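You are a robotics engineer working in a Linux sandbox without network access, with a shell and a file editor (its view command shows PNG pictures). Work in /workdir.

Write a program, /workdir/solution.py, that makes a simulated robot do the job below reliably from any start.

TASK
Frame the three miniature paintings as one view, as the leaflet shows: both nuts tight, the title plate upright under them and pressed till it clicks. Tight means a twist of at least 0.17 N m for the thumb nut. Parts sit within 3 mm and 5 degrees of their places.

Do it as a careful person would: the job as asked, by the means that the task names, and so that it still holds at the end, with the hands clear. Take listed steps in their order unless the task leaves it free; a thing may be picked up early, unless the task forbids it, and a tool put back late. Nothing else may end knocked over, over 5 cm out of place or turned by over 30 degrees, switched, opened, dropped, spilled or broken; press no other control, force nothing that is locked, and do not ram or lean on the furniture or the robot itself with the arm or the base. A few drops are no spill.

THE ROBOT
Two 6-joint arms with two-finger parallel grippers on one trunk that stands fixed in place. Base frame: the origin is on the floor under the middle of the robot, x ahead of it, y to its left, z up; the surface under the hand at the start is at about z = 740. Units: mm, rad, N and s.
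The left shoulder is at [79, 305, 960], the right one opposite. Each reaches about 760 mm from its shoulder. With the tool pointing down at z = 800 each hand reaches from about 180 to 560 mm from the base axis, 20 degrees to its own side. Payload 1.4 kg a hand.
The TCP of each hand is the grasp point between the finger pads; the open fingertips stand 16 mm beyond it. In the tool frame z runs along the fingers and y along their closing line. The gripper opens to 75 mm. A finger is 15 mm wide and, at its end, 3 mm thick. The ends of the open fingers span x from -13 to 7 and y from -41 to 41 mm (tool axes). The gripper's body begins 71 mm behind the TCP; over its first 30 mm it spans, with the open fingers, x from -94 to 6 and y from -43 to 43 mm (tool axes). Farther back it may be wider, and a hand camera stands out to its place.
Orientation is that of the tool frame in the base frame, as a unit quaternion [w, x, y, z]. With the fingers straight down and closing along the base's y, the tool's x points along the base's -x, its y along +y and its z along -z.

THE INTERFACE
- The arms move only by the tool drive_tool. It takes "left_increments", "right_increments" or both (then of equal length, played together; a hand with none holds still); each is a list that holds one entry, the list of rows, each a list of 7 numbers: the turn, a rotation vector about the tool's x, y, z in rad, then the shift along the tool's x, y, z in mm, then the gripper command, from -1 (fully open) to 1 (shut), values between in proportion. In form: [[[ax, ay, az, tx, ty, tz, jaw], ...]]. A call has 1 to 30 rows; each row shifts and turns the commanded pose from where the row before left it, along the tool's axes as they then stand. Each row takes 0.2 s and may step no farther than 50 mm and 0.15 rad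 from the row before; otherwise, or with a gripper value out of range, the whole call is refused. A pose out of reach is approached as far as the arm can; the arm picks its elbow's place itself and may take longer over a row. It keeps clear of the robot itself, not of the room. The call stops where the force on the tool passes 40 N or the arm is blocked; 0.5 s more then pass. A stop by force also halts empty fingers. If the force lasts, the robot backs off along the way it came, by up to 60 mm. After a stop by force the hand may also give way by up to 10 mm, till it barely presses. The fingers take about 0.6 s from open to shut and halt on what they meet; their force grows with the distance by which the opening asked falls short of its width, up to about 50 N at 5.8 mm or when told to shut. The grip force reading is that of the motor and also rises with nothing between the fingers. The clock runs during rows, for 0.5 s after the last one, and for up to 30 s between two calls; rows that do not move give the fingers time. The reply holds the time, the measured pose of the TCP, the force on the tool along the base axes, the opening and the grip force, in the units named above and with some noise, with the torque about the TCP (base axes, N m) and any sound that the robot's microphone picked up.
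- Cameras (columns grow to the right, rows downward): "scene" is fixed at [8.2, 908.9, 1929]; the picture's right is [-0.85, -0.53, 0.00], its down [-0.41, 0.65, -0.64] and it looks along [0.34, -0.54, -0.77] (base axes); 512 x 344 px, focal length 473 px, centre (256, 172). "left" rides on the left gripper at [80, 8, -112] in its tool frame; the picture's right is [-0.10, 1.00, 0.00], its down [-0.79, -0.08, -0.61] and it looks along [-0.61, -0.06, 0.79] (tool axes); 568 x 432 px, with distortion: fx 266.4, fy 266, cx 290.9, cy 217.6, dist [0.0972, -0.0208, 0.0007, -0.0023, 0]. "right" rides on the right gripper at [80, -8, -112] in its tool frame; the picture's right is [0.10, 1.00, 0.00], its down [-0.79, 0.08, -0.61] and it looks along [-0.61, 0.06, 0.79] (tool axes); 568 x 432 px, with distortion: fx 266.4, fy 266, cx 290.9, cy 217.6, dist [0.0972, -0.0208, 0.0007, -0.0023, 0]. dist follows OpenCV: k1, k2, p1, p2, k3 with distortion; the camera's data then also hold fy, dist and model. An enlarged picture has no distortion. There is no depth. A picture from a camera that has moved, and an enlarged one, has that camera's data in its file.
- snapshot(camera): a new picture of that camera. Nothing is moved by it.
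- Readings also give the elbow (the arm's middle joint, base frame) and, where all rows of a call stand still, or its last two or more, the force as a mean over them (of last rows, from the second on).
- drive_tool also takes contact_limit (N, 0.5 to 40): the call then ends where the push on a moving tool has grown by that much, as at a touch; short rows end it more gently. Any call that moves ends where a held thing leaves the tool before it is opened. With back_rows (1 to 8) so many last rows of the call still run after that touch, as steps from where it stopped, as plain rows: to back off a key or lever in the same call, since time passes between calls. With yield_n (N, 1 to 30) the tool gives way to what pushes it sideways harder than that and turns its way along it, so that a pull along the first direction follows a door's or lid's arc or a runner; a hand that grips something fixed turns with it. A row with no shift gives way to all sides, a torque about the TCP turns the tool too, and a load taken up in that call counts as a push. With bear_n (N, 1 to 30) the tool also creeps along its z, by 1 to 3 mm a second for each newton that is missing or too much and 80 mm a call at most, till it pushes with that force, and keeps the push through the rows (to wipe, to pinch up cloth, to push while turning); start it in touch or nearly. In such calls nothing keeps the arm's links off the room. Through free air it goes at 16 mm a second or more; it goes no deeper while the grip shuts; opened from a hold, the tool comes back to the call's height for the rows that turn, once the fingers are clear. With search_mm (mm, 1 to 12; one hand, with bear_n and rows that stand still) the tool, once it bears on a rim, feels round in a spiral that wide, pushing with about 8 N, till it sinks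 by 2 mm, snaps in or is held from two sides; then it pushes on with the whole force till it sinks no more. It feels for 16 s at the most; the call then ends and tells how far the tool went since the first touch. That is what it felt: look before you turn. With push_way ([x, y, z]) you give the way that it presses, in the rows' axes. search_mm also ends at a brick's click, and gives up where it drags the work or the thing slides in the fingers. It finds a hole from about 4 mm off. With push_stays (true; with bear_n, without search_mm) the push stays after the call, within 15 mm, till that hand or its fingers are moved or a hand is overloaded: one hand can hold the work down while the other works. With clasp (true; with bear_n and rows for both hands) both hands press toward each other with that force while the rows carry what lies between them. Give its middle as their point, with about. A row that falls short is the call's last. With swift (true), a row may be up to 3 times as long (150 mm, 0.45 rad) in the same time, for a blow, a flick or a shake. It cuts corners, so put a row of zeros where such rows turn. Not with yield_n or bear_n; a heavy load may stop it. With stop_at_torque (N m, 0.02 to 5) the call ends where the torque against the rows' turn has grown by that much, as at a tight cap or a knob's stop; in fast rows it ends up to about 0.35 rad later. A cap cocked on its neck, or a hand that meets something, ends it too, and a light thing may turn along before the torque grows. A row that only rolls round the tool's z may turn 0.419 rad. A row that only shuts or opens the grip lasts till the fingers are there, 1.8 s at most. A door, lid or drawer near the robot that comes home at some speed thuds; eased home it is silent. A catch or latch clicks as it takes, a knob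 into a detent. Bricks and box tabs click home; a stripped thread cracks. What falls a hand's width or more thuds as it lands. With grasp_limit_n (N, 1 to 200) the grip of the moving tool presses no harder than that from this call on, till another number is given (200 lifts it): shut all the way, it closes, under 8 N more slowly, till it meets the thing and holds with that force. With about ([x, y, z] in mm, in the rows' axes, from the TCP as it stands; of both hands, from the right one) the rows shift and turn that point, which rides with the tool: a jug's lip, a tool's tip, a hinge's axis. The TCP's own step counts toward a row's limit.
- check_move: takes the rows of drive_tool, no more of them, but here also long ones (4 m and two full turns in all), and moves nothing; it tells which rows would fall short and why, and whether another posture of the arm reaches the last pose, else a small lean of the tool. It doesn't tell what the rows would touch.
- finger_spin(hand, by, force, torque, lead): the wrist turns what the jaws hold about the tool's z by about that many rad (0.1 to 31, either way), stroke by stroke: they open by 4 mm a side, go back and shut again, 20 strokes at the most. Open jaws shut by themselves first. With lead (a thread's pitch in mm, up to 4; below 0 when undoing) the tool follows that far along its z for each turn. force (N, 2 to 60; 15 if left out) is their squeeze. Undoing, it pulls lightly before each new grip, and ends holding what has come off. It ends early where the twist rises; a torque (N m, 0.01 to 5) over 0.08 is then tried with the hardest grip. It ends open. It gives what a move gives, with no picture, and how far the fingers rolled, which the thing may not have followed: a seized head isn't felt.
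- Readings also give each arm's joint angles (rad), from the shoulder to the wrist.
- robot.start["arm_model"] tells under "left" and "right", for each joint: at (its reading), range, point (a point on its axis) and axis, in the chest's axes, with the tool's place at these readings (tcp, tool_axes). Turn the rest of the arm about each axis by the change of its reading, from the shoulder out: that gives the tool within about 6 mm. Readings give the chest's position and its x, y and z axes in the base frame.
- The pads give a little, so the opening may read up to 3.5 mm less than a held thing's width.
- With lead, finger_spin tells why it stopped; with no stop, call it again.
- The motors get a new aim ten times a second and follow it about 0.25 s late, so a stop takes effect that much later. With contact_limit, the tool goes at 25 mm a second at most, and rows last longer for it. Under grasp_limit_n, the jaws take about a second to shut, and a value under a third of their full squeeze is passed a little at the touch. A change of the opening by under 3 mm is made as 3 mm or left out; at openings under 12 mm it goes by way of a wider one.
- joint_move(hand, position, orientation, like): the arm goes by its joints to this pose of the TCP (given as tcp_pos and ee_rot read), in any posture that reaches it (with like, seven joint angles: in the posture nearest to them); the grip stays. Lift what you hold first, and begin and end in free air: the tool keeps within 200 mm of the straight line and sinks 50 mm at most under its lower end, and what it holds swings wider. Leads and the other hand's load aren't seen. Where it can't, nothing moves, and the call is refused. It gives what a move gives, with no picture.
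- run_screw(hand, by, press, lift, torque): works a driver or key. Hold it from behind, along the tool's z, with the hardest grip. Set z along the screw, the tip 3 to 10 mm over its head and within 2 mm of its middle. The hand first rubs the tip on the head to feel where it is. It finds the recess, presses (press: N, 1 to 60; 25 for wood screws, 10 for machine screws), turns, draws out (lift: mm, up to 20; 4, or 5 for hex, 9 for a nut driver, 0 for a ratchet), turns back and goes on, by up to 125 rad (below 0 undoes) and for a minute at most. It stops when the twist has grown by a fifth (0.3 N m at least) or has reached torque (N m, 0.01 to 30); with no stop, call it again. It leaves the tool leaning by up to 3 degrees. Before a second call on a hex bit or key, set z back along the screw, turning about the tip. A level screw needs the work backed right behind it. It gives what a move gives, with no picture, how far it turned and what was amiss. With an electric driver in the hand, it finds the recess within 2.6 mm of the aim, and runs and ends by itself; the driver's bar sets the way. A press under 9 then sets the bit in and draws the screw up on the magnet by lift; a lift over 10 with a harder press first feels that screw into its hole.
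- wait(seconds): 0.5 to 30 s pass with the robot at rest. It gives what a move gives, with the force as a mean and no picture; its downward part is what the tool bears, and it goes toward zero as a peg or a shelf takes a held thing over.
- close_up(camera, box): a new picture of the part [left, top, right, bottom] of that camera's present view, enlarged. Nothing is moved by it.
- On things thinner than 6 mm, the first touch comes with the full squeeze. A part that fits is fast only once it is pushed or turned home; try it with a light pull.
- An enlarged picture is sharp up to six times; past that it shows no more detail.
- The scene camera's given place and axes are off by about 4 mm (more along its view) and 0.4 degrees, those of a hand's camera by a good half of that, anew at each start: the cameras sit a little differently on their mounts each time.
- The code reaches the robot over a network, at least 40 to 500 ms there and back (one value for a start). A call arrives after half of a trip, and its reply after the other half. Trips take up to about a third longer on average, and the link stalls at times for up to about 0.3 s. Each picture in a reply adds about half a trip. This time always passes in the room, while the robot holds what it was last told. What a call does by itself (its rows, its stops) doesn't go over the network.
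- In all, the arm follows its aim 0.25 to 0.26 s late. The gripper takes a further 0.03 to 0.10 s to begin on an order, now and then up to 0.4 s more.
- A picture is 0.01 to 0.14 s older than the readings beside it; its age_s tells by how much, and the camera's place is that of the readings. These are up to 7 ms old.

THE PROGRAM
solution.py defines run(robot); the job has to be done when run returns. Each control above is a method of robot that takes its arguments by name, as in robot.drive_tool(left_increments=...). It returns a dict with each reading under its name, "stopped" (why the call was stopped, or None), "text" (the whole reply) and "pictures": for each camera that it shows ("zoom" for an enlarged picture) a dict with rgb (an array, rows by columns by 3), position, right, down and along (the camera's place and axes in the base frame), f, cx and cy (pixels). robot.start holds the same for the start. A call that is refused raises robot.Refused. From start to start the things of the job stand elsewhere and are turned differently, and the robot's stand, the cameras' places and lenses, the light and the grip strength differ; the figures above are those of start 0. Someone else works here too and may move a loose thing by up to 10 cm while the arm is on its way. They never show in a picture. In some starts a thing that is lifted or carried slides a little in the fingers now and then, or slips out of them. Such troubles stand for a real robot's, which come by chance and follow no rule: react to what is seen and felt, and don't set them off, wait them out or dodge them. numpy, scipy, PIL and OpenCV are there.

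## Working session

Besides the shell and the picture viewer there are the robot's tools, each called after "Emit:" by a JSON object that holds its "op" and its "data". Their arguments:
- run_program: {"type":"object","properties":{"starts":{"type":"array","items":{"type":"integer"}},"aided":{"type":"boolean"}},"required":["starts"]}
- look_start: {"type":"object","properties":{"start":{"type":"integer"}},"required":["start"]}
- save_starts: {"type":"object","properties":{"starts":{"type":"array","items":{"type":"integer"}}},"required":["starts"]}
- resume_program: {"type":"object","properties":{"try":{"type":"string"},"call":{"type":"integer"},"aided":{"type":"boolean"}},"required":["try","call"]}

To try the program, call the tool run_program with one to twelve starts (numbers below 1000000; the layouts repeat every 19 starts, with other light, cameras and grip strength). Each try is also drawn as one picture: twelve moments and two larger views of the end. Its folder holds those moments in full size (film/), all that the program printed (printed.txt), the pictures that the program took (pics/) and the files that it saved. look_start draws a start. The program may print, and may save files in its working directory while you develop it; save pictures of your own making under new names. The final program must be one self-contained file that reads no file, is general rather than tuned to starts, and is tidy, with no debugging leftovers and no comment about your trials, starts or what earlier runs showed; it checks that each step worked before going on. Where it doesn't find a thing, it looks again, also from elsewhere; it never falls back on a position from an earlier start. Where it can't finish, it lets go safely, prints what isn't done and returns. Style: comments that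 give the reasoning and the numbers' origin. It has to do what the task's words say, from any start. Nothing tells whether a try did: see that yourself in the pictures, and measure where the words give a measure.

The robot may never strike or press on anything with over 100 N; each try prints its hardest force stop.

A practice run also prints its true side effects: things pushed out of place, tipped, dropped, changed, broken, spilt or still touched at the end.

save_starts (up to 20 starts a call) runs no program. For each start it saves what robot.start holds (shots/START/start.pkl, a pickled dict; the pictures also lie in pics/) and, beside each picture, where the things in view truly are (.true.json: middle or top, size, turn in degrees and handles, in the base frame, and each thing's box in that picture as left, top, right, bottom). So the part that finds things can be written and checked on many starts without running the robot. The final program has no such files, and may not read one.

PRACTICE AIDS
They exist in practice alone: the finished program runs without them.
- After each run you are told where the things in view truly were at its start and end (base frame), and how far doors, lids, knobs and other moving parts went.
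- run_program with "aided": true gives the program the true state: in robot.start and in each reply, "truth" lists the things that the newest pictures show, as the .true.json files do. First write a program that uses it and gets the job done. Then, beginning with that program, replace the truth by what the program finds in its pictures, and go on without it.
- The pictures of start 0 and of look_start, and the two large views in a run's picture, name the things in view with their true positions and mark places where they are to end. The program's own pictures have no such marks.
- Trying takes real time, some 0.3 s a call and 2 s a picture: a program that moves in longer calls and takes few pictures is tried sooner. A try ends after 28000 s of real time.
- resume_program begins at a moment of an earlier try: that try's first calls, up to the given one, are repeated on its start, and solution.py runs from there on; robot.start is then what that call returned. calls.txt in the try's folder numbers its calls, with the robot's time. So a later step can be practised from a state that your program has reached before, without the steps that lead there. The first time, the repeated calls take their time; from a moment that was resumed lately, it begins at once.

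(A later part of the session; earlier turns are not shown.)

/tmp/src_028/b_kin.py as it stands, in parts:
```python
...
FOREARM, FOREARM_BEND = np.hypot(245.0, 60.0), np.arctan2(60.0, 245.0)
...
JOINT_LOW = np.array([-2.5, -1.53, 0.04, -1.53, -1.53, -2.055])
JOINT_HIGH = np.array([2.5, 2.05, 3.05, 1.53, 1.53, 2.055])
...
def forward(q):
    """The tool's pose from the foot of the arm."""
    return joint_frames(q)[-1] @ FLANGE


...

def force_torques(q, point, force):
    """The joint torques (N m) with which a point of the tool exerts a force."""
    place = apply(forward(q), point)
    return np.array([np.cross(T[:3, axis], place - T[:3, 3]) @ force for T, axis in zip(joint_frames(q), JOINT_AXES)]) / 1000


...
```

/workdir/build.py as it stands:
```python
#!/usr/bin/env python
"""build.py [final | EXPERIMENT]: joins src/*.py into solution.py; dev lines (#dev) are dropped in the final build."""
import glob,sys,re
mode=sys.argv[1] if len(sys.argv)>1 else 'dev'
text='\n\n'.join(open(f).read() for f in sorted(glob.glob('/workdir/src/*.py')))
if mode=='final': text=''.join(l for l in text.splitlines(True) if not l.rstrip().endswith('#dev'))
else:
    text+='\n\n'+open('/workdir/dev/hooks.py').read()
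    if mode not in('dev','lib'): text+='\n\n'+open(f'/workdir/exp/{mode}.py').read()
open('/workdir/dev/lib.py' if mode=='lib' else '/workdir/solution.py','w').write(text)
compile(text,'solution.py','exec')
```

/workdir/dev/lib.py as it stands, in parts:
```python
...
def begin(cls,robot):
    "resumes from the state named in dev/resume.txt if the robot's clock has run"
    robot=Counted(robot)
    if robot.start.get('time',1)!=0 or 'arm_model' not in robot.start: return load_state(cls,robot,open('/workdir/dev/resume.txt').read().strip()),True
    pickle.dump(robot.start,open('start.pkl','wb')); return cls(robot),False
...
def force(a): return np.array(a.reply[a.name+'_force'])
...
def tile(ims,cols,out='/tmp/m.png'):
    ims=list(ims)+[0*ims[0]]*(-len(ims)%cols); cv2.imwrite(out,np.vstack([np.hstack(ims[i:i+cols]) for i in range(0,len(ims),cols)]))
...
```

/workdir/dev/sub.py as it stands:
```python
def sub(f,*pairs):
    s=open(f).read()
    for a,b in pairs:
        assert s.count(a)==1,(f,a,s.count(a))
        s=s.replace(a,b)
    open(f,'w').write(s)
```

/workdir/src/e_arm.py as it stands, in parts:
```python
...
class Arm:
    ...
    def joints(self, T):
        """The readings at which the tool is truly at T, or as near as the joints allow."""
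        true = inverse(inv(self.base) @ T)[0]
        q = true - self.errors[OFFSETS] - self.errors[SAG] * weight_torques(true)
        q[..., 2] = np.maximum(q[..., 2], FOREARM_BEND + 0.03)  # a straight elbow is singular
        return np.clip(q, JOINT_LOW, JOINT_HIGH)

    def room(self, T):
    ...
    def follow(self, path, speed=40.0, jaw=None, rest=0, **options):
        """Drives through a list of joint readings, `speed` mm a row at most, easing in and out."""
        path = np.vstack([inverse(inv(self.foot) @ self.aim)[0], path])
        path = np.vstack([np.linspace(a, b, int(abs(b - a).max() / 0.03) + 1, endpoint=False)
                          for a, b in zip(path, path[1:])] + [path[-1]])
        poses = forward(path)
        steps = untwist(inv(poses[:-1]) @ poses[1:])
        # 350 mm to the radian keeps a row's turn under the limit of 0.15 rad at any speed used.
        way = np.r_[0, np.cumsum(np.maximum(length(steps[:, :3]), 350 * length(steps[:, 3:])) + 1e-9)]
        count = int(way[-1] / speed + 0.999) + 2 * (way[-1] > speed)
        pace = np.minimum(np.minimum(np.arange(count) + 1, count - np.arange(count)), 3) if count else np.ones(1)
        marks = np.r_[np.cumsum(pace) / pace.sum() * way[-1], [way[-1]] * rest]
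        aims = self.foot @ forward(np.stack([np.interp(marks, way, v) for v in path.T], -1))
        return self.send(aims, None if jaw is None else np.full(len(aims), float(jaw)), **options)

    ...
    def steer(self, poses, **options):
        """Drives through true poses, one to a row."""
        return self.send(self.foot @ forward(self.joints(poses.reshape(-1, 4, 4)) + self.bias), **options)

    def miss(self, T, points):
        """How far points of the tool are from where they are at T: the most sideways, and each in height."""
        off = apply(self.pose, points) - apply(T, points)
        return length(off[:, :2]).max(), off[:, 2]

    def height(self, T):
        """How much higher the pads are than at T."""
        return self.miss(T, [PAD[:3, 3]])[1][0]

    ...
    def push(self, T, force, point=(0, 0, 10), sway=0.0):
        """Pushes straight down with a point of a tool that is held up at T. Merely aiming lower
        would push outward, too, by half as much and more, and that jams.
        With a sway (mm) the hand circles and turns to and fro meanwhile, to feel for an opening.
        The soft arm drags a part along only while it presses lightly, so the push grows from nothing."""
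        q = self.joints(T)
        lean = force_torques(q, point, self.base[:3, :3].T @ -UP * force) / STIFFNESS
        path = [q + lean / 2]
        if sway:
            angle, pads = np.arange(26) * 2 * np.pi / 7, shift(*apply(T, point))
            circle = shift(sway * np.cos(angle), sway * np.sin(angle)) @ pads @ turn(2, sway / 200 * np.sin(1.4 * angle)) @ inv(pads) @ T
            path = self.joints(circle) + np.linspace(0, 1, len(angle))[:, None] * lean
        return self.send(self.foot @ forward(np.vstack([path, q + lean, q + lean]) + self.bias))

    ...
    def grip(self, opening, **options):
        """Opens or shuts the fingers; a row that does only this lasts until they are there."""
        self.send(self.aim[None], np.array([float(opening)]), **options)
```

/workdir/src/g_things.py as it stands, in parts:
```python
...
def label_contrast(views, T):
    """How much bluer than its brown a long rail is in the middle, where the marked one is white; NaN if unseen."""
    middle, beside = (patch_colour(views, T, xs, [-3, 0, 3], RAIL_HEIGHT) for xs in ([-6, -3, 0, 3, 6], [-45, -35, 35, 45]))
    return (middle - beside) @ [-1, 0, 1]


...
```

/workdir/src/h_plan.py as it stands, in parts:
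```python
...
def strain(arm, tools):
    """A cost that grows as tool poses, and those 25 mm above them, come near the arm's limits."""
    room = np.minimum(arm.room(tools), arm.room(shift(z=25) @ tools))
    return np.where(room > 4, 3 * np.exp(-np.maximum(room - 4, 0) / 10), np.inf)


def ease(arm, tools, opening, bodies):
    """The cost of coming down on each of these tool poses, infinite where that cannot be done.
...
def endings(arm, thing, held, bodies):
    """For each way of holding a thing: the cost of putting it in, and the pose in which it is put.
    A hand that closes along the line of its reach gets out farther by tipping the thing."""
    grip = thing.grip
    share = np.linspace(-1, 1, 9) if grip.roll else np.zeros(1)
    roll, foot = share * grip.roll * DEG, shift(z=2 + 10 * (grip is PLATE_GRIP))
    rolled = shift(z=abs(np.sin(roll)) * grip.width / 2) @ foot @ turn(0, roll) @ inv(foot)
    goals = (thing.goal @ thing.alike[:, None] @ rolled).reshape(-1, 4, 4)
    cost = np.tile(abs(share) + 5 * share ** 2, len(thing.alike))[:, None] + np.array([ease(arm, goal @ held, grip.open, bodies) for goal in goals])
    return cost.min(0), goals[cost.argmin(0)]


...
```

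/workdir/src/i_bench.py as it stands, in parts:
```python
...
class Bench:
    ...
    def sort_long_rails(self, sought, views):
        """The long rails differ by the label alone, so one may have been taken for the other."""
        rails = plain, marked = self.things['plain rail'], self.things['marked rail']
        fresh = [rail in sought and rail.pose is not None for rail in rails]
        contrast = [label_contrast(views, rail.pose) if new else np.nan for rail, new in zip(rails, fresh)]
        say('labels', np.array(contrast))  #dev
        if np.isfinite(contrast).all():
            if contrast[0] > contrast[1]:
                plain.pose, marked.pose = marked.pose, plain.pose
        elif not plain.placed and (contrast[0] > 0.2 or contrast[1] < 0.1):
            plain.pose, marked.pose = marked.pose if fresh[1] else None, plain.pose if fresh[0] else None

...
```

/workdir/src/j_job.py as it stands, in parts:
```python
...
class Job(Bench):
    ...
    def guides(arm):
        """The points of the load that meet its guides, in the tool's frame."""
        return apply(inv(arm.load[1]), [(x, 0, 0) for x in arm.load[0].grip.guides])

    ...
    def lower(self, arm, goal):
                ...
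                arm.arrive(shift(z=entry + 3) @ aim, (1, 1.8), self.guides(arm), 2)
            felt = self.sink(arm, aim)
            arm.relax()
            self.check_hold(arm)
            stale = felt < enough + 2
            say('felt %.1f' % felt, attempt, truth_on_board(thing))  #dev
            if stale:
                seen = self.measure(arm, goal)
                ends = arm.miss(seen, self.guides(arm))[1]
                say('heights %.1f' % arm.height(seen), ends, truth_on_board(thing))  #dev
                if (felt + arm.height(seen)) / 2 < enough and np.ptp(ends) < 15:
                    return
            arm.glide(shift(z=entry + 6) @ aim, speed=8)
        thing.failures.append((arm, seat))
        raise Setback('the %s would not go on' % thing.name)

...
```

```bash
cd /workdir && export OMP_NUM_THREADS=1 OPENBLAS_NUM_THREADS=1 && cat > /tmp/e2.py <<'EOF'
import sys; sys.path.insert(0,'/workdir/dev')
from sub import sub
sub('src/b_kin.py',
("""def force_torques(""",'''def unlocked(q):
    """Joint angles with the elbow kept 0.19 rad from straight, which costs 2 mm of reach.
    Any straighter, the arm is erratic and its friction reads as a great force."""
    return q + np.maximum(FOREARM_BEND + 0.19 - q[..., 2:3], 0) * [0, -0.49, 1, -0.51, 0, 0]


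def force_torques('''))
sub('src/e_arm.py',
("""        q[..., 2] = np.maximum(q[..., 2], FOREARM_BEND + 0.03)  # a straight elbow is singular
        return np.clip(q, JOINT_LOW, JOINT_HIGH)
""","""        return np.clip(unlocked(q), JOINT_LOW, JOINT_HIGH)
"""),
("""        aims = self.foot @ forward(np.stack([np.interp(marks, way, v) for v in path.T], -1))
""","""        aims = self.foot @ forward(unlocked(np.stack([np.interp(marks, way, v) for v in path.T], -1)))
"""),
("""self.foot @ forward(self.joints(poses.reshape(-1, 4, 4)) + self.bias)""","""self.foot @ forward(unlocked(self.joints(poses.reshape(-1, 4, 4)) + self.bias))"""),
("""self.foot @ forward(np.vstack([path, q + lean, q + lean]) + self.bias)""","""self.foot @ forward(unlocked(np.vstack([path, q + lean, q + lean]) + self.bias))"""))
sub('src/h_plan.py',
("""    cost = np.tile(abs(share) + 5 * share ** 2, len(thing.alike))[:, None] + np.array([ease(arm, goal @ held, grip.open, bodies) for goal in goals])
""","""    # Strain counts twice here: the camera may yet find the place 5 mm farther out.
    cost = np.array([ease(arm, goal @ held, grip.open, bodies) + strain(arm, goal @ held) for goal in goals])
    cost += np.tile(abs(share) + 5 * share ** 2, len(thing.alike))[:, None]
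"""))
sub('src/g_things.py',
('''    """How much bluer than its brown a long rail is in the middle, where the marked one is white; NaN if unseen."""
''','''    """How much whiter than its brown a long rail is in the middle: 0.4 and more with the label, NaN if unseen.
    Shade takes 0.7 times as much from blue as from red, so with these weights a shadow counts for nothing."""
'''),
("(middle - beside) @ [-1, 0, 1]","(middle - beside) @ [-0.7, 0, 1]"))
sub('src/i_bench.py',
("(contrast[0] > 0.2 or contrast[1] < 0.1)","(contrast[0] > 0.33 or contrast[1] < 0.17)"))
EOF
./py /tmp/e2.py; awk '/===== right nut/{f=1} f' runs/036_start76/log.txt | grep -v route | cut -c1-220 | head -130
```

```text
1720 #487 ===== right nut
1720 #487 PLAN right nut ('left', False, '5.3', '[-0.0 -2.5 21.0 | -180.0 20.0 -90.0]', '[-90.0 -165.0 0.1 | 0.0 0.0 -60.0]')
1725 #489 look right nut 0.57 122 [-3.5 -1.3 0.3 | -0.8 -0.0 1.7]
1727 #490 arrive [-0.1  -0.09  0.76] 0.1
1730 #492 arrive [-0.09 -0.69  1.69] 0.7
1732 #493 arrive [0.32 1.31 0.94] 1.3
1734 #494 gripped right nut 22.2 [0.33 1.32 1.06]
1738 #496 held 0.72 116 0 [0.1 0.8 -1.2 | 0.3 0.2 -0.0]
1748 #498 arrive [-2.24  0.34 -0.11] 2.3
1755 #502 PLAN right nut ('right', True, '2.4', '[4.0 1.1 21.0 | 180.0 30.0 15.0]', '[140.0 0.0 40.8 | 0.0 0.0 -27.0]')
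1765 #505 look right nut 0.65 140 [1.3 -0.4 0.2 | -0.2 -0.2 0.5]
1767 #506 arrive [ 1.79  0.81 -2.77] 2.0
1769 #507 arrive [-1.31  2.3   1.78] 2.6
1770 #508 arrive [ 1.14  0.11 -0.72] 1.1
1773 #510 gripped right nut 22.7 [ 1.02  0.99 -0.4 ]
1777 #512 held 0.77 132 0 [-0.1 -0.3 -0.5 | -0.2 -0.1 -0.1]
1784 #514 held 0.62 108 0 [0.4 -0.2 -0.3 | -0.0 -0.0 0.0]
1787 #515 board 0.40 229 [-1.3 -2.2 1.2 | -0.3 -0.2 0.0] [230, 229]
1787 #515 to goal [2.6 3.6 18.2 | 1.0 -0.1 0.1]
1789 #516 arrive [ 3.21  4.53 -0.91] 5.5
1792 #517 arrive [ 0.2  -2.48 -3.15] 2.5
1795 #518 arrive [-0.78 -0.83 -0.94] 1.1
1797 #519 held 0.53 86 0 [1.4 0.1 0.1 | 0.0 -0.3 -0.0]
1799 #520 board 0.41 232 [-0.8 -1.9 1.0 | -0.3 -0.3 0.1] [232, 232]
1799 #520 to goal [-0.6 -0.1 9.2 | -0.1 -0.3 0.1]
1803 #521 level 0.8 [-1.38 -0.3   7.08] [2.8 1.5 2.5]
1817 #522 swayed [-2.36 -0.46  6.49] [ 1.1 -0.1  3.3]
1822 #523 level 0.0 [-1.98 -0.25  6.2 ] [-11.9  -1.7   1.2]
1834 #524 swayed [-2.31  0.56  6.15] [-2.5 -0.6  3.1]
1837 #525 felt 6.2 0 TRUE [-4.   3.  13.2] yaw 137.0 tilt 1
1841 #527 arrive [-1.6  -1.41 -1.96] 2.1
1844 #528 arrive [-0.48 -1.15 -0.85] 1.3
1846 #529 level 0.8 [-0.69 -0.23  6.56] [-6.5 -2.   1. ]
1859 #530 swayed [-0.77  5.21  3.93] [12.1  2.8  1.5]
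1863 #531 level 0.0 [-1.37  4.74  2.43] [-3.9 -0.4 -0.9]
1874 #532 swayed [-2.27  7.23  2.79] [8.2 0.4 0.3]
1875 #533 felt 2.8 1 TRUE [-6.  11.   9.2] yaw 137.0 tilt 2
1877 #534 held 0.41 72 0 [-1.1 -0.8 -1.4 | -0.8 3.3 -0.0]
1880 #535 board 0.38 227 [-0.5 -1.1 0.8 | 0.1 -0.1 0.1] [225, 227]
1880 #535 to goal [-12.3 6.9 1.5 | 0.1 4.4 0.6]
1880 #535 heights 1.4 [1.57] TRUE [-6.  11.   9.2] yaw 137.0 tilt 2
1891 #537 stroke 120 0.04 22.9 None [([578.0, -154.0, 788.0], 17.0, 1), ([581.0, 140.0, 782.0], -86.0, 0)]
1896 #539 back [-1.05  0.37  2.87]
1897 #540 arrive [-2.78  0.37  3.6 ] 2.8
1898 #541 arrive [ 1.59  1.19 -1.01] 2.0
1913 #543 stroke 120 0.04 5.0 None [([581.0, 140.0, 782.0], -85.0, 0)]
1913 #543 SETBACK the fingers came off the right nut 
1913 #543 STATE setback
1926 #548 board 0.39 246 [0.8 -2.9 -0.1 | -0.4 -0.1 0.2] [246, 245]
1926 #548 SEATED right nut 0.21 21 share 0.73 off 4.4 [1.2 4.2 -0.0 | -0.0 0.0 0.2] [3.1 1.8 4.6 | -3.5 8.2 2.1] TRUE [ 21.   -2.  -23.8] yaw 0.0 tilt 90
1932 #550 board 0.46 150 [-2.0 2.1 1.0 | 0.7 0.2 0.4] [150, 149]
1932 #550 SEATED right nut 0.11 23 share 0.54 off 3.7 [0.7 3.7 -0.2 | -0.0 0.0 -0.1] [5.9 -8.9 5.6 | 6.5 4.8 2.0] TRUE [ 21.   -2.  -23.8] yaw 0.0 tilt 90
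1932 #550 upright 0
1938 #552 likely 0.54 [160.0 -5.0 0.0 | 0.0 0.0 0.0]
1969 #556 LIE right nut 0.46 [155.0 -1.3 19.4 | 90.1 0.0 90.0] tilt 90 TRUE [-1. -1. -1.] yaw 90.0 tilt 90 0.50(1.08,90) 0.48(1.08,90) 0.44(1.00,90) 0.43(1.08,90) 0.43(1.00,90)
1969 #556 likely 0.45 [150.0 15.0 0.0 | 0.0 0.0 0.0]
1969 #556 likely 0.33 [160.0 -65.0 0.0 | 0.0 0.0 0.0]
1985 #558 likely 0.63 [165.0 2.5 0.0 | 0.0 0.0 0.0]
1985 #558 likely 0.52 [120.0 -80.0 0.0 | 0.0 0.0 0.0]
2015 #562 LIE right nut 0.29 [138.6 -70.9 50.8 | 93.2 22.8 1.3] tilt 93 TRUE [ 22.  76. -32.] yaw 90.0 tilt 90 0.29(1.00,93) 0.28(1.08,89) 0.23(1.00,95) 0.23(1.08,46) 0.19(1.08,43)
2015 #562 likely 0.50 [95.0 -80.0 0.0 | 0.0 0.0 0.0]
2016 #562 PLAN right nut None
2016 #562 SETBACK the right nut cannot be gripped where it lies 
2016 #562 STATE setback
2030 #567 likely 0.65 [165.0 3.7 0.0 | 0.0 0.0 0.0]
2056 #571 LIE right nut 0.51 [154.7 -1.3 18.9 | 89.9 0.0 89.9] tilt 90 TRUE [-1. -1. -1.] yaw 90.0 tilt 90 0.55(1.08,90) 0.53(1.08,90) 0.53(1.08,90) 0.52(1.08,90) 0.46(1.00,90)
2056 #571 likely 0.33 [145.0 -76.3 0.0 | 0.0 0.0 0.0]
2056 #571 likely 0.32 [110.0 -78.8 0.0 | 0.0 0.0 0.0]
2057 #571 PLAN right nut None
2057 #571 SETBACK the right nut cannot be gripped where it lies 
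2057 #571 STATE setback
2073 #576 likely 0.68 [162.2 3.7 0.0 | 0.0 0.0 0.0]
2101 #580 LIE right nut 0.44 [154.1 -2.2 19.5 | 89.8 0.2 87.8] tilt 90 TRUE [-0.  0. -1.] yaw 90.0 tilt 90 0.48(1.08,91) 0.47(1.08,91) 0.46(1.08,91) 0.45(1.00,91) 0.41(1.15,91)
2101 #580 likely 0.38 [132.2 -78.8 0.0 | 0.0 0.0 0.0]
2101 #580 likely 0.33 [82.2 -78.8 0.0 | 0.0 0.0 0.0]
2101 #580 PLAN right nut ('right', False, '8.6', '[0.0 9.4 11.6 | -180.0 74.8 90.0]', '[240.0 -15.0 3.2 | 27.0 0.0 -120.0]')
2117 #582 look right nut 0.60 70 [-5.7 -1.7 -2.5 | -0.0 2.2 -0.0]
2119 #583 arrive [ 0.01  3.7  -3.11] 3.7
2123 #584 arrive [-0.25 -0.22  1.88] 0.3
2129 #586 arrive [-1.26 -0.56  3.11] 1.4
2134 #587 arrive [-0.36 -0.03  0.61] 0.4
2137 #588 gripped right nut 22.4 [ 1.28  1.7  -0.49]
2142 #590 held 0.55 114 0 [0.7 -1.2 3.3 | 0.5 0.1 0.0]
2160 #593 arrive [-0.5   3.16 -4.75] 3.2
2163 #594 arrive [-1.31  2.44  3.66] 2.8
2173 #600 likely 0.65 [238.5 -11.7 0.0 | 0.0 0.0 0.0]
2187 #604 LIE right nut 0.48 [239.5 -11.0 0.1 | 0.0 0.2 -1.7] tilt 0 TRUE [-1. -1. -0.] yaw -102.0 tilt 0 0.56(1.15,0) 0.54(1.15,1) 0.44(1.15,180) 0.42(1.15,180) 0.34(1.15,44)
2187 #604 likely 0.29 [161.0 -61.7 0.0 | 0.0 0.0 0.0]
2187 #604 likely 0.21 [166.0 -41.7 0.0 | 0.0 0.0 0.0]
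2187 #604 labels [nan nan]
2187 #604 PLAN right nut ('right', True, '2.5', '[1.1 -4.0 21.0 | 180.0 30.0 -75.0]', '[140.0 0.0 40.8 | 0.0 0.0 63.0]')
2196 #606 look right nut 0.45 98 [0.2 -1.6 -0.1 | -0.3 0.4 2.4]
2197 #607 arrive [-0.51  5.06  0.53] 5.1
2199 #608 arrive [-1.59  0.53 -0.47] 1.7
2201 #610 gripped right nut 22.7 [-1.12  0.74 -0.77]
2204 #611 STOP right stopped in row 6 (right hand): the held thing left the tool; the commanded pose is now the measured one
2204 #611 TEXT ['stopped in row 6 (right hand): the held thing left the tool; the commanded pose is now the measured one']
2204 #611 SETBACK the right nut slipped out 
2204 #611 STATE setback
2210 #616 likely 0.67 [236.6 -15.5 0.0 | 0.0 0.0 0.0]
2224 #620 LIE right nut 0.56 [235.2 -16.9 0.1 | -0.4 0.5 -2.0] tilt 1 TRUE [ 1. -1. -0.] yaw -98.0 tilt 0 0.64(1.15,1) 0.54(1.15,0) 0.43(1.15,180) 0.42(1.15,180) 0.33(1.15,44)
2224 #620 likely 0.31 [161.6 -63.0 0.0 | 0.0 0.0 0.0]
2224 #620 likely 0.22 [166.6 -43.0 0.0 | 0.0 0.0 0.0]
2224 #620 labels [nan nan]
2225 #620 PLAN right nut ('right', True, '2.5', '[1.1 -4.0 21.0 | 180.0 30.0 -75.0]', '[140.0 0.0 40.8 | 0.0 0.0 63.0]')
2232 #622 look right nut 0.47 100 [0.4 -1.2 -0.0 | -0.5 0.3 -6.6]
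2235 #623 arrive [0.79 0.8  3.28] 1.1
2236 #624 arrive [-0.31  0.78  1.64] 0.8
2239 #626 arrive [-1.51  0.28  1.42] 1.5
2240 #627 gripped right nut 22.2 [-0.84 -0.24  1.23]
2244 #629 held 0.61 106 0 [-1.0 1.0 -1.6 | 0.2 -0.2 0.1]
2253 #631 held 0.60 102 0 [-0.8 0.7 -1.5 | -0.1 -0.7 0.2]
2254 #632 board 0.39 235 [-0.9 -1.3 0.8 | -0.4 -0.2 0.0] [235, 235]
2255 #632 to goal [1.4 -1.0 23.8 | -0.3 -1.0 -0.1]
2257 #633 arrive [ 1.58 -0.09  0.96] 1.6
2259 #634 arrive [ 0.63 -0.09  0.22] 0.6
2261 #635 held 0.55 94 0 [-0.9 0.7 -1.6 | -0.3 -0.5 0.3]
2263 #636 board 0.39 235 [0.2 -1.5 0.1 | -0.3 -0.1 0.1] [231, 235]
2263 #636 to goal [0.6 2.1 10.6 | 0.2 -0.1 0.2]
2266 #637 arrive [ 0.55 -0.78  0.35] 1.0
2269 #638 arrive [0.44 2.49 2.65] 2.5
2271 #639 arrive [ 0.57 -0.83 -2.43] 1.0
2273 #640 held 0.60 100 0 [-0.3 -1.2 -0.7 | -0.8 -0.6 0.1]
2275 #641 board 0.38 221 [0.5 -1.2 -0.2 | -0.3 -0.1 0.1] [219, 221]
2275 #641 to goal [0.7 -0.9 7.8 | -0.5 -0.0 0.1]
2280 #642 level 0.8 [ 0.78 -0.69  7.52] [-1.9 -0.5  1.6]
2293 #643 swayed [-0.93  1.13  7.7 ] [-2.7  0.3  2.8]
2295 #644 felt 7.7 0 TRUE [-2.   4.  13.2] yaw -117.0 tilt 1
2300 #646 arrive [ 1.24 -0.66 -1.61] 1.4
2302 #647 arrive [-2.16 -0.86  0.05] 2.3
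```

```bash
cd /workdir && awk '/#646 /{f=1} f' runs/036_start76/log.txt | grep -v "route\|arrive\|back\|stroke" | cut -c1-180 | head -30; for d in runs/036_*; do echo -n "$d: "; awk '/=====/{printf "| %s%s ", substr($4,1,1), substr($5,1,1)} /felt/{printf "%s ", $5}' $d/log.txt; echo; done; grep -h -B1 "heights" runs/03[56]*/log.txt | grep "to goal" | awk '{gsub(/\[/,"",$5); printf "%.1f ", sqrt($5*$5+$6*$6)}' | tr ' ' '\n' | sort -n | tail -12 | tr '\n' ' '
```

```text
2305 #648 level 0.8 [-2.24 -0.83  7.43] [-0.6 -1.   1.3]
2318 #649 swayed [-2.44  0.78  7.37] [0.8 0.4 2.3]
2320 #650 felt 7.4 1 TRUE [-5.   5.  13.2] yaw -117.0 tilt 1
2330 #654 level 0.8 [-0.55  0.75  7.68] [1.6 0.5 2.1]
2342 #655 swayed [ 1.54 -0.72 -0.05] [0.4 0.  1. ]
2348 #657 felt -0.6 2 TRUE [0.  0.  6.2] yaw -118.0 tilt 0
2349 #658 held 0.63 108 0 [-1.1 1.0 -1.4 | -0.2 -0.1 0.0]
2352 #659 board 0.41 216 [0.6 -1.6 0.0 | -0.4 -0.3 0.1] [213, 216]
2352 #659 to goal [-0.3 -0.3 -0.6 | -0.2 0.0 -0.5]
2352 #659 heights -0.6 [-0.58] TRUE [0.  0.  6.2] yaw -118.0 tilt 0
2770 #739 STOP right stopped in row 3 (right hand): the torque grew by the amount asked; the commanded pose is now the measured one
2770 #739 TEXT ['stopped in row 3 (right hand): the torque grew by the amount asked; the commanded pose is now the measured one']
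2797 #745 tighten [0.   0.2  0.27 0.27 0.39 0.42] 22.2
2797 #745 turns 6.023132659317213 [([579.0, -140.0, 782.0], -141.0, 0), ([580.0, 140.0, 782.0], -85.0, 0)]
2807 #749 board 0.48 306 [-0.7 0.5 0.3 | -0.0 -0.0 0.3] [303, 306]
2807 #749 SEATED right nut 0.46 49 share 0.89 off 1.5 [1.4 -0.3 -0.1 | -0.0 -0.0 0.2] [2.2 -2.0 0.6 | -5.7 0.8 -0.9] TRUE [ 0.  -1.   0.2] yaw -141.0 tilt 0
2813 #751 board 0.48 157 [-1.7 0.1 0.3 | -0.0 -0.1 0.3] [156, 157]
2813 #751 SEATED right nut 0.44 98 share 0.95 off 0.7 [0.1 0.0 -0.7 | -0.0 -0.1 -0.2] [0.5 -0.4 -1.3 | -2.3 -2.0 -0.5] TRUE [ 0.  -1.   0.2] yaw -141.0 tilt 0
2813 #751 upright 0
2813 #751 STATE right nut
2813 #751 ===== plate
2813 #751 PLAN plate None
2813 #751 DRAG plate right 0.8 [ -0.74 -29.99   0.  ]
2821 #753 look plate 0.51 103 [3.9 1.6 0.5 | 1.3 -0.5 -0.5]
2838 #759 likely 0.90 [385.5 -28.9 0.0 | 0.0 0.0 178.8]
2848 #763 LIE plate 0.62 [382.5 -33.0 0.4 | -0.9 0.1 -2.3] tilt 1 TRUE [-1. -1.  5.] yaw -2.0 tilt 0 0.72(1.15,1) 0.71(1.15,1) 0.70(1.15,1) 0.70(1.15,1)
2848 #763 likely 0.43 [380.5 -41.4 0.0 | 0.0 0.0 44.7]
2848 #763 likely 0.25 [683.0 -223.9 0.0 | 0.0 0.0 89.4]
2848 #763 labels [nan nan]
2848 #763 PLAN plate ('right', True, '4.0', '[4.1 -0.0 32.8 | 180.0 30.0 -0.0]', '[0.0 -53.6 19.1 | 2.0 0.0 0.0]')
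runs/036_start45: | yp 0 | bp 0 | gp 0 | pr 0 | mr 0 | lr 0 | rr 0 | ln 0 | rn 0 1 2 3 | p 0 
runs/036_start59: | yp 0 | bp 0 | gp 0 | pr 0 | mr 0 | lr 0 | rr 0 | ln 0 | rn 0 1 2 | p 0 
runs/036_start62: | yp 0 | bp 0 | gp 0 | pr 0 | mr 0 | lr 0 | rr 0 | ln 0 1 2 3 4 5 | rn 0 | p 0 
runs/036_start74: | yp 0 | bp 0 | gp 0 | pr 0 | mr 0 | lr 0 | rr 0 | ln 0 | rn 0 | p 0 
runs/036_start76: | yp 0 | bp 0 | gp 0 | pr 0 | mr 0 | lr 0 | rr 0 | ln 0 | rn 0 1 0 1 2 | p 0 
runs/036_start77: | yp 0 | bp 0 | gp 0 | pr 0 | mr 0 | lr 0 | rr 0 | ln 0 1 2 | rn 0 | p 0 
runs/036_start78: | yp 0 | bp 0 | gp 0 | pr 0 | mr 0 | lr 0 | rr 0 | ln 0 | rn 0 1 | p 0 
runs/036_start79: | yp 0 | bp 0 | gp 0 | pr 0 | mr 0 | lr 0 | rr 0 | ln 0 | rn 0 | p 0 0 1 2 
runs/036_start85: | yp 0 | bp 0 | gp 0 | pr 0 | mr 0 | lr 0 | rr 0 | ln 0 | rn 0 | p 0 
runs/036_start86: | yp 0 | bp 0 | gp 0 | pr 0 | mr 0 | lr 0 | rr 0 | ln 0 | rn 0 1 2 3 4 5 | p 0 
runs/036_start88: | yp 0 | bp 0 | gp 0 | pr 
runs/036_start89: | yp 0 | bp 0 | gp 0 | pr 0 | mr 0 | lr 0 | rr 0 | ln 0 1 2 | rn 0 | p 0 
3.3 3.4 3.9 4.0 4.5 5.1 5.3 5.9 6.8 8.2 13.8 14.1 
```

```bash
cd /workdir && grep "SETBACK" -B14 -A12 runs/036_start79/log.txt | grep -v route | cut -c1-220; grep "SETBACK" -B10 -A6 runs/036_start78/log.txt | grep -v route | cut -c1-220
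```

```text
1860 #583 swayed [ 0.15 -0.21  2.82] [-2.3 -1.1  5. ]
1863 #584 level 0.0 [-0.04 -0.08  3.51] [ 0.3 -0.2  1.5]
1875 #585 swayed [1.07 0.68 2.5 ] [0.  0.2 4. ]
1877 #586 felt 2.5 0 TRUE [0.  3.  6.2] yaw -90.0 tilt 0
1878 #587 held 0.79 45 0 [0.7 -0.2 -1.3 | 0.0 0.6 0.0]
1880 #588 board 0.58 249 [-0.5 0.9 -0.8 | 0.6 0.1 0.3] [247, 249]
1880 #588 to goal [0.5 4.0 3.5 | 0.6 -0.2 0.4]
1880 #588 heights 3.5 [3.41 3.52] TRUE [0.  3.  6.2] yaw -90.0 tilt 0
1884 #591 board 0.57 265 [-0.6 1.4 -2.3 | 0.7 0.1 0.2] [261, 265]
1884 #591 SEATED plate 0.88 38 share 0.99 off 4.5 [1.6 4.2 0.0 | -0.0 0.0 0.0] [1.3 4.2 0.5 | -0.0 0.7 0.1] TRUE [0.  3.  6.2] yaw -90.0 tilt 0
1890 #593 board 0.61 412 [-0.2 0.2 0.1 | -0.1 0.0 -0.0] [410, 412]
1890 #593 SEATED plate 0.50 42 share 0.71 off 4.5 [1.7 4.2 0.1 | -0.0 0.0 -0.0] [-0.6 4.1 5.9 | 1.0 -0.2 0.0] TRUE [0.  3.  6.2] yaw -90.0 tilt 0
1890 #593 upright 0.13379538
1890 #593 SETBACK the plate does not lie right 
1890 #593 STATE setback
1896 #598 board 0.50 408 [-0.6 -1.0 0.8 | -0.1 0.6 0.1] [403, 408]
1897 #598 SEATED plate 0.32 17 share 0.34 off 0.5 [-0.4 -0.3 0.1 | 0.0 0.0 0.2] [-0.2 5.3 3.3 | 2.4 -0.4 0.0] TRUE [0.  3.  6.2] yaw -90.0 tilt 0
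1901 #600 board 0.56 298 [-1.8 -1.1 -0.8 | -0.2 0.4 -0.1] [292, 298]
1901 #600 SEATED plate 0.28 27 share 0.40 off 0.6 [-0.3 -0.4 -0.3 | 0.0 0.0 -0.2] [-0.6 3.8 5.1 | -1.6 1.2 0.2] TRUE [0.  3.  6.2] yaw -90.0 tilt 0
1901 #600 upright -0.018164322
1906 #602 likely 0.87 [7.5 -19.0 0.0 | 0.0 0.0 0.0]
 307 #100 look blue painting 0.69 107 [-0.5 -1.3 -0.3 | -0.2 -0.2 0.1]
 309 #101 arrive [0.89 0.79 3.67] 1.2
 311 #102 arrive [-1.38  0.67 -2.  ] 1.5
 313 #103 arrive [-0.14 -0.11  0.39] 0.2
 318 #105 arrive [-0.4   1.5  11.23] 1.6
 320 #106 arrive [-1.53  1.9  11.28] 2.4
 324 #107 arrive [0.3  1.46 9.97] 1.5
 326 #108 arrive [-0.91  1.93 11.05] 2.1
 329 #109 gripped blue painting 0.0 [ 0.61  8.6  10.16]
 329 #109 SETBACK the fingers missed the blue painting 
 329 #109 STATE setback
 335 #112 PLAN blue painting ('right', True, '3.1', '[17.7 -0.0 20.9 | 180.0 40.0 -0.0]', '[0.0 0.0 14.8 | 0.0 0.0 0.0]')
 343 #114 look blue painting 0.70 139 [1.2 7.7 -0.7 | 0.3 -0.2 0.0]
 344 #115 arrive [-1.08  1.7   3.21] 2.0
 346 #116 arrive [0.62 1.62 1.17] 1.7
```

```bash
cd /workdir && for f in runs/03[156]*/log.txt; do awk -v f=$f '/=====/{n=$4" "$5} /felt/{fe=$4} /to goal/{gsub(/\[/,"",$5); a=sqrt($5*$5+$6*$6); g=$0} /heights/{ if (a>2.8) print substr(f,6,12), n, "felt",fe, "aside",a, $0}' $f; done | cut -c1-170
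```

```text
031_start39/ yellow painting felt 1.8 aside 6.23699  297 #116 heights 11.0 [12.34 10.39] TRUE [0.  0.  3.2] yaw -90.0 tilt 0
031_start39/ yellow painting felt -1.6 aside 6.36003  359 #139 heights 8.0 [9.68 7.14] TRUE [ 0.  -1.   0.2] yaw -90.0 tilt 0
031_start39/ green painting felt -2.9 aside 3.51283  513 #200 heights 0.7 [-1.17  2.71] TRUE [-1.   0.   1.2] yaw -90.0 tilt 1
031_start39/ left nut felt 3.5 aside 2.88617 1548 #523 heights 5.7 [5.72] TRUE [ 4.  -2.  13.2] yaw 65.0 tilt 1
031_start39/ right nut felt 3.5 aside 4.62709 2241 #681 heights 4.8 [4.74] TRUE [ 4.   3.  13.2] yaw 90.0 tilt 1
031_start39/ right nut felt 3.6 aside 3.20156 2355 #706 heights 4.8 [4.79] TRUE [ 3.   2.  13.2] yaw 90.0 tilt 1
031_start39/ right nut felt 3.6 aside 3.72156 2462 #729 heights 5.1 [5.04] TRUE [ 3.   2.  13.2] yaw 90.0 tilt 2
031_start39/ right nut felt 4.0 aside 5.41479 2575 #753 heights 5.5 [5.44] TRUE [ 4.   3.  13.2] yaw 89.0 tilt 1
031_start41/ left nut felt -0.5 aside 4.04599 1150 #366 heights 1.2 [1.21] TRUE [0.  0.  6.2] yaw -179.0 tilt 0
031_start41/ right nut felt -3.1 aside 3.25576 1724 #480 heights -2.7 [-2.61] TRUE [0.  0.  6.2] yaw -172.0 tilt 0
031_start43/ left nut felt -0.7 aside 4.92544 1073 #361 heights 1.1 [1.16] TRUE [0.  0.  6.2] yaw 147.0 tilt 0
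031_start43/ right nut felt 4.5 aside 3.29848 1807 #528 heights 4.6 [4.6] TRUE [ 3.   3.  13.2] yaw 104.0 tilt 3
031_start43/ right nut felt 4.4 aside 6.60984 2039 #578 heights 4.7 [4.74] TRUE [ 7.   3.  13.2] yaw 103.0 tilt 3
031_start46/ plain rail felt 14.0 aside 22.0783  511 #209 heights 23.4 [26.77 11.8 ] TRUE [-16.    9.   23.2] yaw 92.0 tilt 84
031_start46/ plain rail felt -1.9 aside 17.9778  611 #238 heights -1.5 [-1.9   0.62] TRUE [-17.   17.    5.2] yaw 91.0 tilt 80
031_start47/ right nut felt 2.9 aside 5.24309 2162 #533 heights 4.3 [4.23] TRUE [-10.   -3.    9.2] yaw 64.0 tilt 1
031_start47/ right nut felt 2.9 aside 4.41022 2418 #581 heights 5.1 [5.05] TRUE [-7.  -6.  10.2] yaw 64.0 tilt 1
031_start47/ right nut felt 3.1 aside 6.66408 2672 #629 heights 4.2 [4.18] TRUE [-11.   -2.    9.2] yaw 63.0 tilt 1
031_start49/ left nut felt -3.6 aside 4.005 1395 #432 heights -3.6 [-3.62] TRUE [0.  0.  6.2] yaw 27.0 tilt 0
031_start56/ left nut felt -1.4 aside 3.30606 1232 #384 heights 0.6 [0.56] TRUE [0.  0.  6.2] yaw 143.0 tilt 0
031_start56/ right nut felt 4.3 aside 3.18904 1838 #516 heights 5.5 [5.45] TRUE [ 3.  -1.  13.2] yaw 11.0 tilt 2
035_start38/ plain rail felt 9.9 aside 3.08058  679 #196 heights 11.4 [10.69 16.81] TRUE [-1.  -2.  18.2] yaw 90.0 tilt 12
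035_start45/ left nut felt 4.3 aside 3.86005 1102 #348 heights 6.1 [6.13] TRUE [-3.   3.  13.2] yaw 6.0 tilt 1
035_start45/ left nut felt 5.3 aside 4.50111 1198 #373 heights 6.0 [6.02] TRUE [-4.   2.  13.2] yaw 5.0 tilt 0
035_start45/ right nut felt 4.8 aside 2.84429 1728 #490 heights 7.3 [7.38] TRUE [-3.   2.  14.2] yaw 101.0 tilt 1
035_start45/ right nut felt 5.2 aside 6.75352 1836 #516 heights 10.4 [10.36] TRUE [-2.   7.  17.2] yaw 101.0 tilt 1
035_start46/ left rail felt -2.0 aside 8.20244  908 #297 heights 1.4 [0.7  3.14] TRUE [0.  0.  0.2] yaw -180.0 tilt 1
035_start46/ left nut felt 0.7 aside 2.86356 1069 #365 heights 2.1 [2.12] TRUE [0.  0.  6.2] yaw 69.0 tilt 0
035_start58/ right rail felt 0.5 aside 3.43657  956 #326 heights 0.9 [1.04 0.13] TRUE [ 0.  -1.   1.2] yaw -180.0 tilt 1
036_start45/ right nut felt 5.4 aside 3.20624 1656 #448 heights 6.8 [6.87] TRUE [-4.   1.  13.2] yaw 102.0 tilt 0
036_start59/ right nut felt 3.3 aside 5.09215 1843 #515 heights 8.5 [8.59] TRUE [ 3.   1.  13.2] yaw -111.0 tilt 4
036_start59/ right nut felt 3.5 aside 5.85491 1923 #537 heights 8.9 [9.01] TRUE [ 3.   2.  13.2] yaw -111.0 tilt 3
036_start62/ plain rail felt -2.6 aside 3.1241  629 #207 heights -0.8 [-1.6   5.53] TRUE [0.  0.  1.2] yaw 90.0 tilt 6
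036_start76/ plain rail felt 9.2 aside 3.29848  730 #210 heights 9.2 [ 8.92 11.06] TRUE [ 0.   0.  13.2] yaw 90.0 tilt 9
036_start76/ right nut felt 2.8 aside 14.1032 1880 #535 heights 1.4 [1.57] TRUE [-6.  11.   9.2] yaw 137.0 tilt 2
036_start78/ right nut felt 5.1 aside 5.25547 1623 #517 heights 6.6 [6.6] TRUE [ 4.   1.  13.2] yaw -104.0 tilt 1
036_start79/ plate  felt 2.5 aside 4.03113 1880 #588 heights 3.5 [3.41 3.52] TRUE [0.  3.  6.2] yaw -90.0 tilt 0
036_start89/ left rail felt 0.8 aside 13.8033  961 #316 heights -0.2 [-0.99  1.27] TRUE [0.  0.  1.2] yaw 0.0 tilt 0
```

```bash
cd /workdir && cat > /tmp/e3.py <<'EOF'
import sys; sys.path.insert(0,'/workdir/dev')
from sub import sub
sub('src/j_job.py',
("""                ends = arm.miss(seen, self.guides(arm))[1]
""","""                aside, ends = arm.miss(seen, self.guides(arm))
"""),
("""                if (felt + arm.height(seen)) / 2 < enough and np.ptp(ends) < 15:
""","""                # It may also have slid down beside its guides. A picture alone may be 3 mm off, and at times more.
                if (felt + arm.height(seen) + max(aside - 3, 0)) / 2 < enough and np.ptp(ends) < 15:
"""))
EOF
./py /tmp/e3.py; awk '/===== left nut/{f=1} /stroke/{f=0} f' runs/036_start62/log.txt | grep -v "route\|arrive\|level" | cut -c1-170;  awk '/===== right nut/{f=1} /stroke/{f=0} f' runs/036_start86/log.txt | grep -v "route\|arrive\|level" | cut -c1-170
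```

```text
 994 #331 ===== left nut
 994 #331 PLAN left nut None
 995 #331 DRAG left nut left 2.8 [ 25.63 -33.28   0.  ]
1004 #334 look left nut 0.79 159 [-2.4 1.8 -0.2 | -0.7 -0.0 0.3]
1017 #340 likely 0.74 [-418.9 210.6 0.0 | 0.0 0.0 0.0]
1034 #344 LIE left nut 0.74 [-422.1 212.2 0.1 | -0.3 -0.5 -5.4] tilt 1 TRUE [ 1.  2. -0.] yaw -155.0 tilt 0 0.85(1.15,1) 0.84(1.15,0) 0.52(1.15,180) 0.51(1.15,180) 0.34(1
1034 #344 labels [nan nan]
1034 #344 PLAN left nut None
1034 #344 DRAG left nut left 2.6 [-16.07 -25.33   0.  ]
1046 #346 look left nut 0.56 121 [-0.2 0.7 0.1 | -0.8 0.3 -0.7]
1060 #352 likely 0.77 [-438.3 207.5 0.0 | 0.0 0.0 0.0]
1076 #356 LIE left nut 0.77 [-436.7 207.2 0.1 | -0.3 -0.4 -5.8] tilt 1 TRUE [ 1.  2. -0.] yaw 179.0 tilt 0 0.89(1.15,1) 0.87(1.15,0) 0.55(1.15,180) 0.54(1.15,180) 0.36(1.
1076 #356 labels [nan nan]
1076 #356 PLAN left nut None
1077 #356 DRAG left nut left 2.4 [ 18.31 -23.77   0.  ]
1083 #358 look left nut 0.74 156 [0.1 0.9 -0.1 | -1.0 -0.4 2.0]
1099 #365 likely 0.73 [-413.1 181.8 0.0 | 0.0 0.0 0.0]
1116 #369 LIE left nut 0.73 [-416.8 182.0 0.1 | -0.4 0.2 0.3] tilt 0 TRUE [ 1. -0. -0.] yaw 179.0 tilt 0 0.84(1.15,0) 0.84(1.15,1) 0.48(1.15,180) 0.48(1.15,179) 0.35(1.15
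1116 #369 labels [nan nan]
1116 #369 PLAN left nut ('left', True, '3.5', '[1.6 -6.1 19.9 | 180.0 45.0 -75.0]', '[-140.0 0.0 40.8 | 0.0 0.0 33.0]')
1125 #371 look left nut 0.57 123 [1.5 -2.3 -0.3 | -0.2 -0.1 -4.5]
1131 #374 gripped left nut 22.1 [-2.37 -0.54  1.89]
1135 #376 held 0.79 129 0 [-0.9 3.7 -1.1 | 0.3 -0.1 0.1]
1144 #378 held 0.79 131 0 [-0.6 1.8 -0.8 | -0.4 -0.1 -0.0]
1146 #379 board 0.59 241 [-0.2 0.2 1.8 | 0.3 0.7 0.1] [241, 236]
1146 #379 to goal [-1.2 -2.8 19.5 | -0.7 0.6 0.5]
1155 #382 held 0.79 132 0 [-0.6 1.5 -0.6 | -0.4 -0.1 -0.0]
1157 #383 board 0.58 243 [-0.7 -0.0 1.6 | 0.2 0.5 0.2] [239, 243]
1157 #383 to goal [-0.0 0.9 10.7 | -0.4 -0.2 -0.1]
1179 #385 swayed [0.14 0.93 6.25] [-8.7  8.7  2.1]
1201 #387 swayed [-1.6   0.88  6.09] [-2.   2.2  1.9]
1203 #388 felt 6.1 0 TRUE [-4.   2.  13.2] yaw 124.0 tilt 0
1229 #393 swayed [ 0.95 -0.    6.37] [-5.9  5.4  1.2]
1247 #395 swayed [ 0.3  -0.32  6.56] [-2.2  2.4  2.2]
1249 #396 felt 6.6 1 TRUE [-1.   2.  13.2] yaw 124.0 tilt 1
1270 #401 swayed [-0.09 -0.66  5.65] [-2.7  2.7  2.7]
1285 #403 swayed [-0.76 -0.5   6.28] [-2.4  2.2  2.7]
1287 #404 felt 6.3 2 TRUE [-3.   0.  13.2] yaw 124.0 tilt 1
1290 #406 held 0.79 125 0 [-0.8 1.7 -0.5 | -0.5 -0.0 -0.0]
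1292 #407 board 0.59 255 [0.0 -0.3 0.9 | 0.4 0.5 0.3] [255, 248]
1292 #407 to goal [-3.2 -1.7 7.4 | -0.3 0.7 0.4]
1301 #411 held 0.79 130 0 [-0.7 1.3 -0.4 | -0.6 0.1 -0.1]
1303 #412 board 0.60 254 [-0.3 -0.1 1.4 | 0.3 0.5 0.2] [254, 253]
1303 #412 to goal [1.7 -1.0 13.3 | -0.1 -0.1 -0.2]
1313 #416 held 0.78 121 0 [-0.8 1.7 -0.4 | -0.5 0.0 -0.0]
1315 #417 board 0.59 251 [-0.3 -0.2 0.5 | 0.1 0.2 0.2] [248, 251]
1315 #417 to goal [-1.3 0.9 7.2 | -0.2 -0.0 -0.2]
1325 #421 held 0.79 122 0 [-0.7 1.4 -0.3 | -0.5 0.0 -0.1]
1327 #422 board 0.58 248 [0.1 -0.2 0.3 | 0.3 0.3 0.3] [248, 248]
1327 #422 to goal [-1.5 1.0 7.4 | -0.0 0.3 0.3]
1357 #428 swayed [0.37 1.48 5.78] [-2.6  2.7  3. ]
1376 #430 swayed [-0.45  0.93  6.16] [-2.8  2.   3.1]
1379 #431 felt 6.2 3 TRUE [ 0.   3.  13.2] yaw 124.0 tilt 1
1405 #436 swayed [-1.02  0.14  6.08] [-3.3  2.4  2.2]
1426 #438 swayed [-0.64  0.09  5.61] [-9.2  8.   2. ]
1428 #439 felt 5.6 4 TRUE [-3.   1.  13.2] yaw 124.0 tilt 0
1447 #445 felt -1.0 5 TRUE [0.  0.  6.2] yaw 124.0 tilt 0
1449 #446 held 0.80 124 0 [-1.1 2.3 -0.4 | -0.6 0.0 -0.1]
1451 #447 board 0.59 277 [0.6 -0.3 0.1 | 0.2 0.2 0.2] [277, 275]
1451 #447 to goal [-0.0 -0.8 -0.1 | 0.0 -0.2 0.3]
1451 #447 heights -0.1 [-0.13] TRUE [0.  0.  6.2] yaw 124.0 tilt 0
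1127 #357 ===== right nut
1128 #357 PLAN right nut ('left', False, '4.1', '[-0.0 -3.3 21.0 | -180.0 25.0 -90.0]', '[-150.0 -165.0 0.1 | 0.0 0.0 -120.0]')
1133 #359 look right nut 0.62 131 [-3.1 0.4 0.0 | -0.6 0.1 5.0]
1140 #363 gripped right nut 22.6 [ 0.77 -0.29 -0.35]
1143 #365 held 0.79 138 0 [0.4 1.6 -1.6 | 0.2 0.1 -0.0]
1164 #371 PLAN right nut ('right', True, '1.0', '[1.0 0.0 19.5 | 180.0 0.0 180.0]', '[140.0 0.0 40.8 | 0.0 0.0 -138.0]')
1179 #375 look right nut 0.67 139 [-0.2 0.5 0.7 | -0.1 -0.2 -0.9]
1185 #379 gripped right nut 22.6 [ 0.37 -0.3  -1.74]
1189 #381 held 0.72 96 0 [-4.9 0.8 3.4 | 0.1 0.5 -0.0]
1197 #383 held 0.67 90 0 [-5.2 0.8 3.9 | 0.1 0.8 0.2]
1198 #384 board 0.60 400 [2.2 0.6 0.1 | -0.3 0.0 0.2] [399, 400]
1199 #384 to goal [3.9 -1.9 21.0 | 0.0 0.2 0.9]
1205 #387 held 0.60 81 0 [-4.5 0.8 3.2 | 0.3 0.5 0.0]
1208 #388 board 0.61 367 [1.5 0.4 0.3 | -0.3 -0.1 0.1] [366, 367]
1208 #388 to goal [1.7 -0.2 9.5 | 0.5 -0.1 -0.0]
1217 #391 held 0.61 82 0 [-4.2 0.8 2.7 | 0.3 0.7 -0.0]
1220 #392 board 0.60 366 [1.2 0.4 0.4 | -0.2 -0.2 0.1] [366, 365]
1221 #392 to goal [1.3 -1.8 9.1 | 0.2 0.3 -0.1]
1228 #395 held 0.61 82 0 [-4.1 0.7 2.9 | 0.5 0.3 0.1]
1230 #396 board 0.61 375 [1.2 0.2 0.2 | -0.2 -0.1 0.1] [374, 375]
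1230 #396 to goal [1.6 -0.7 9.6 | 0.2 -0.5 0.2]
1253 #400 swayed [0.3  0.7  8.73] [-0.5  0.9  3.3]
1254 #401 felt 8.7 0 TRUE [-2.   0.  13.2] yaw 165.0 tilt 1
1273 #405 swayed [ 1.1  -0.46  7.76] [-0.5  0.9  3.6]
1275 #406 felt 7.8 1 TRUE [-3.   0.  13.2] yaw 166.0 tilt 0
1296 #411 swayed [-0.7   1.93  8.24] [1.5 0.2 4.5]
1297 #412 felt 8.2 2 TRUE [-4.   0.  13.2] yaw 166.0 tilt 0
1301 #414 held 0.62 83 0 [-2.8 0.5 1.1 | -0.0 -0.1 -0.0]
1303 #415 board 0.60 366 [0.7 0.1 0.2 | -0.2 -0.3 0.0] [362, 366]
1303 #415 to goal [2.7 -2.5 7.4 | -0.4 -0.0 -0.1]
1311 #419 held 0.62 84 0 [-2.7 0.6 1.5 | 0.2 -1.1 0.2]
1313 #420 board 0.61 359 [0.6 -0.1 0.4 | -0.3 -0.1 -0.0] [359, 359]
1313 #420 to goal [1.4 -0.1 9.2 | 0.6 -1.2 0.3]
1317 #422 held 0.67 92 0 [-1.4 0.6 -0.0 | -0.0 -2.1 0.1]
1318 #423 board 0.61 356 [-0.3 -0.9 0.5 | -0.1 -0.2 -0.1] [350, 356]
1318 #423 to goal [1.3 -0.9 7.4 | 0.2 -1.3 0.0]
1327 #427 held 0.66 91 0 [-1.7 0.5 -0.0 | -0.2 -1.3 0.0]
1328 #428 board 0.61 350 [-0.3 -0.5 0.1 | -0.2 -0.2 -0.1] [346, 350]
1328 #428 to goal [1.0 -2.0 9.2 | -0.2 0.8 -0.1]
1352 #432 swayed [0.51 0.38 4.76] [0.3 1.1 3.9]
1371 #434 swayed [-1.24  0.47  5.77] [5.6 2.  2.6]
1373 #435 felt 5.8 3 TRUE [-1.   3.  13.2] yaw 166.0 tilt 2
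1394 #439 swayed [1.07 0.84 4.53] [-3.6 -0.9  3.6]
1413 #441 swayed [-0.3   1.31  5.41] [1.9 1.3 3.7]
1415 #442 felt 5.4 4 TRUE [-4.   2.  13.2] yaw 166.0 tilt 2
1431 #448 felt -1.9 5 TRUE [ 0.  -1.   6.2] yaw 167.0 tilt 0
1432 #449 held 0.63 88 0 [-1.9 0.5 0.9 | -0.2 -3.0 0.0]
1434 #450 board 0.63 342 [0.5 -0.1 0.2 | -0.1 -0.1 0.1] [342, 342]
1434 #450 to goal [0.6 0.6 -0.0 | -0.2 -1.8 0.4]
1434 #450 heights 0.0 [-0.03] TRUE [ 0.  -1.   6.2] yaw 167.0 tilt 0
```

```bash
cd /workdir && cat > dev/todo.txt <<'EOF'
{105:[('left rail',1,'take',2,'take'),('left nut',2,'take',2,'take')],
 106:[('right nut',2,'take',1,'take'),('right rail',2,'take')],
 107:[(n,'put') for n in ('yellow painting','blue painting','green painting','plain rail','marked rail','left rail','right rail')]+[('left nut',0,'put'),('right nut',0,'put'),('plate',0,'put')],
 108:[('yellow painting','put'),('blue painting',0,'put'),('green painting',0,'put'),('plain rail',0,'put'),('marked rail',0,'put'),('left rail',0,'put'),('right rail',0,'put'),('plate',0,'put')],
 109:[('yellow painting',0,'put'),('blue painting',0,'put'),('green painting',0,'put'),('plain rail',0,'put'),('marked rail',0,'put'),('left rail',0,'put'),('right rail',0,'put'),('left nut',0,'put'),('right nut',0,'put'),('plate',0,'put')],
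 110:[('yellow painting',0,'put'),('blue painting',0,'put'),('green painting',0,'put'),('plain rail',0,'put'),('marked rail',0,'put'),('left rail',0,'put'),('right rail',0,'put'),('left nut',0,'put'),('right nut',0,'put'),('plate',0,'put')]}
EOF
./build.py drop
```

```text
(no output)
```

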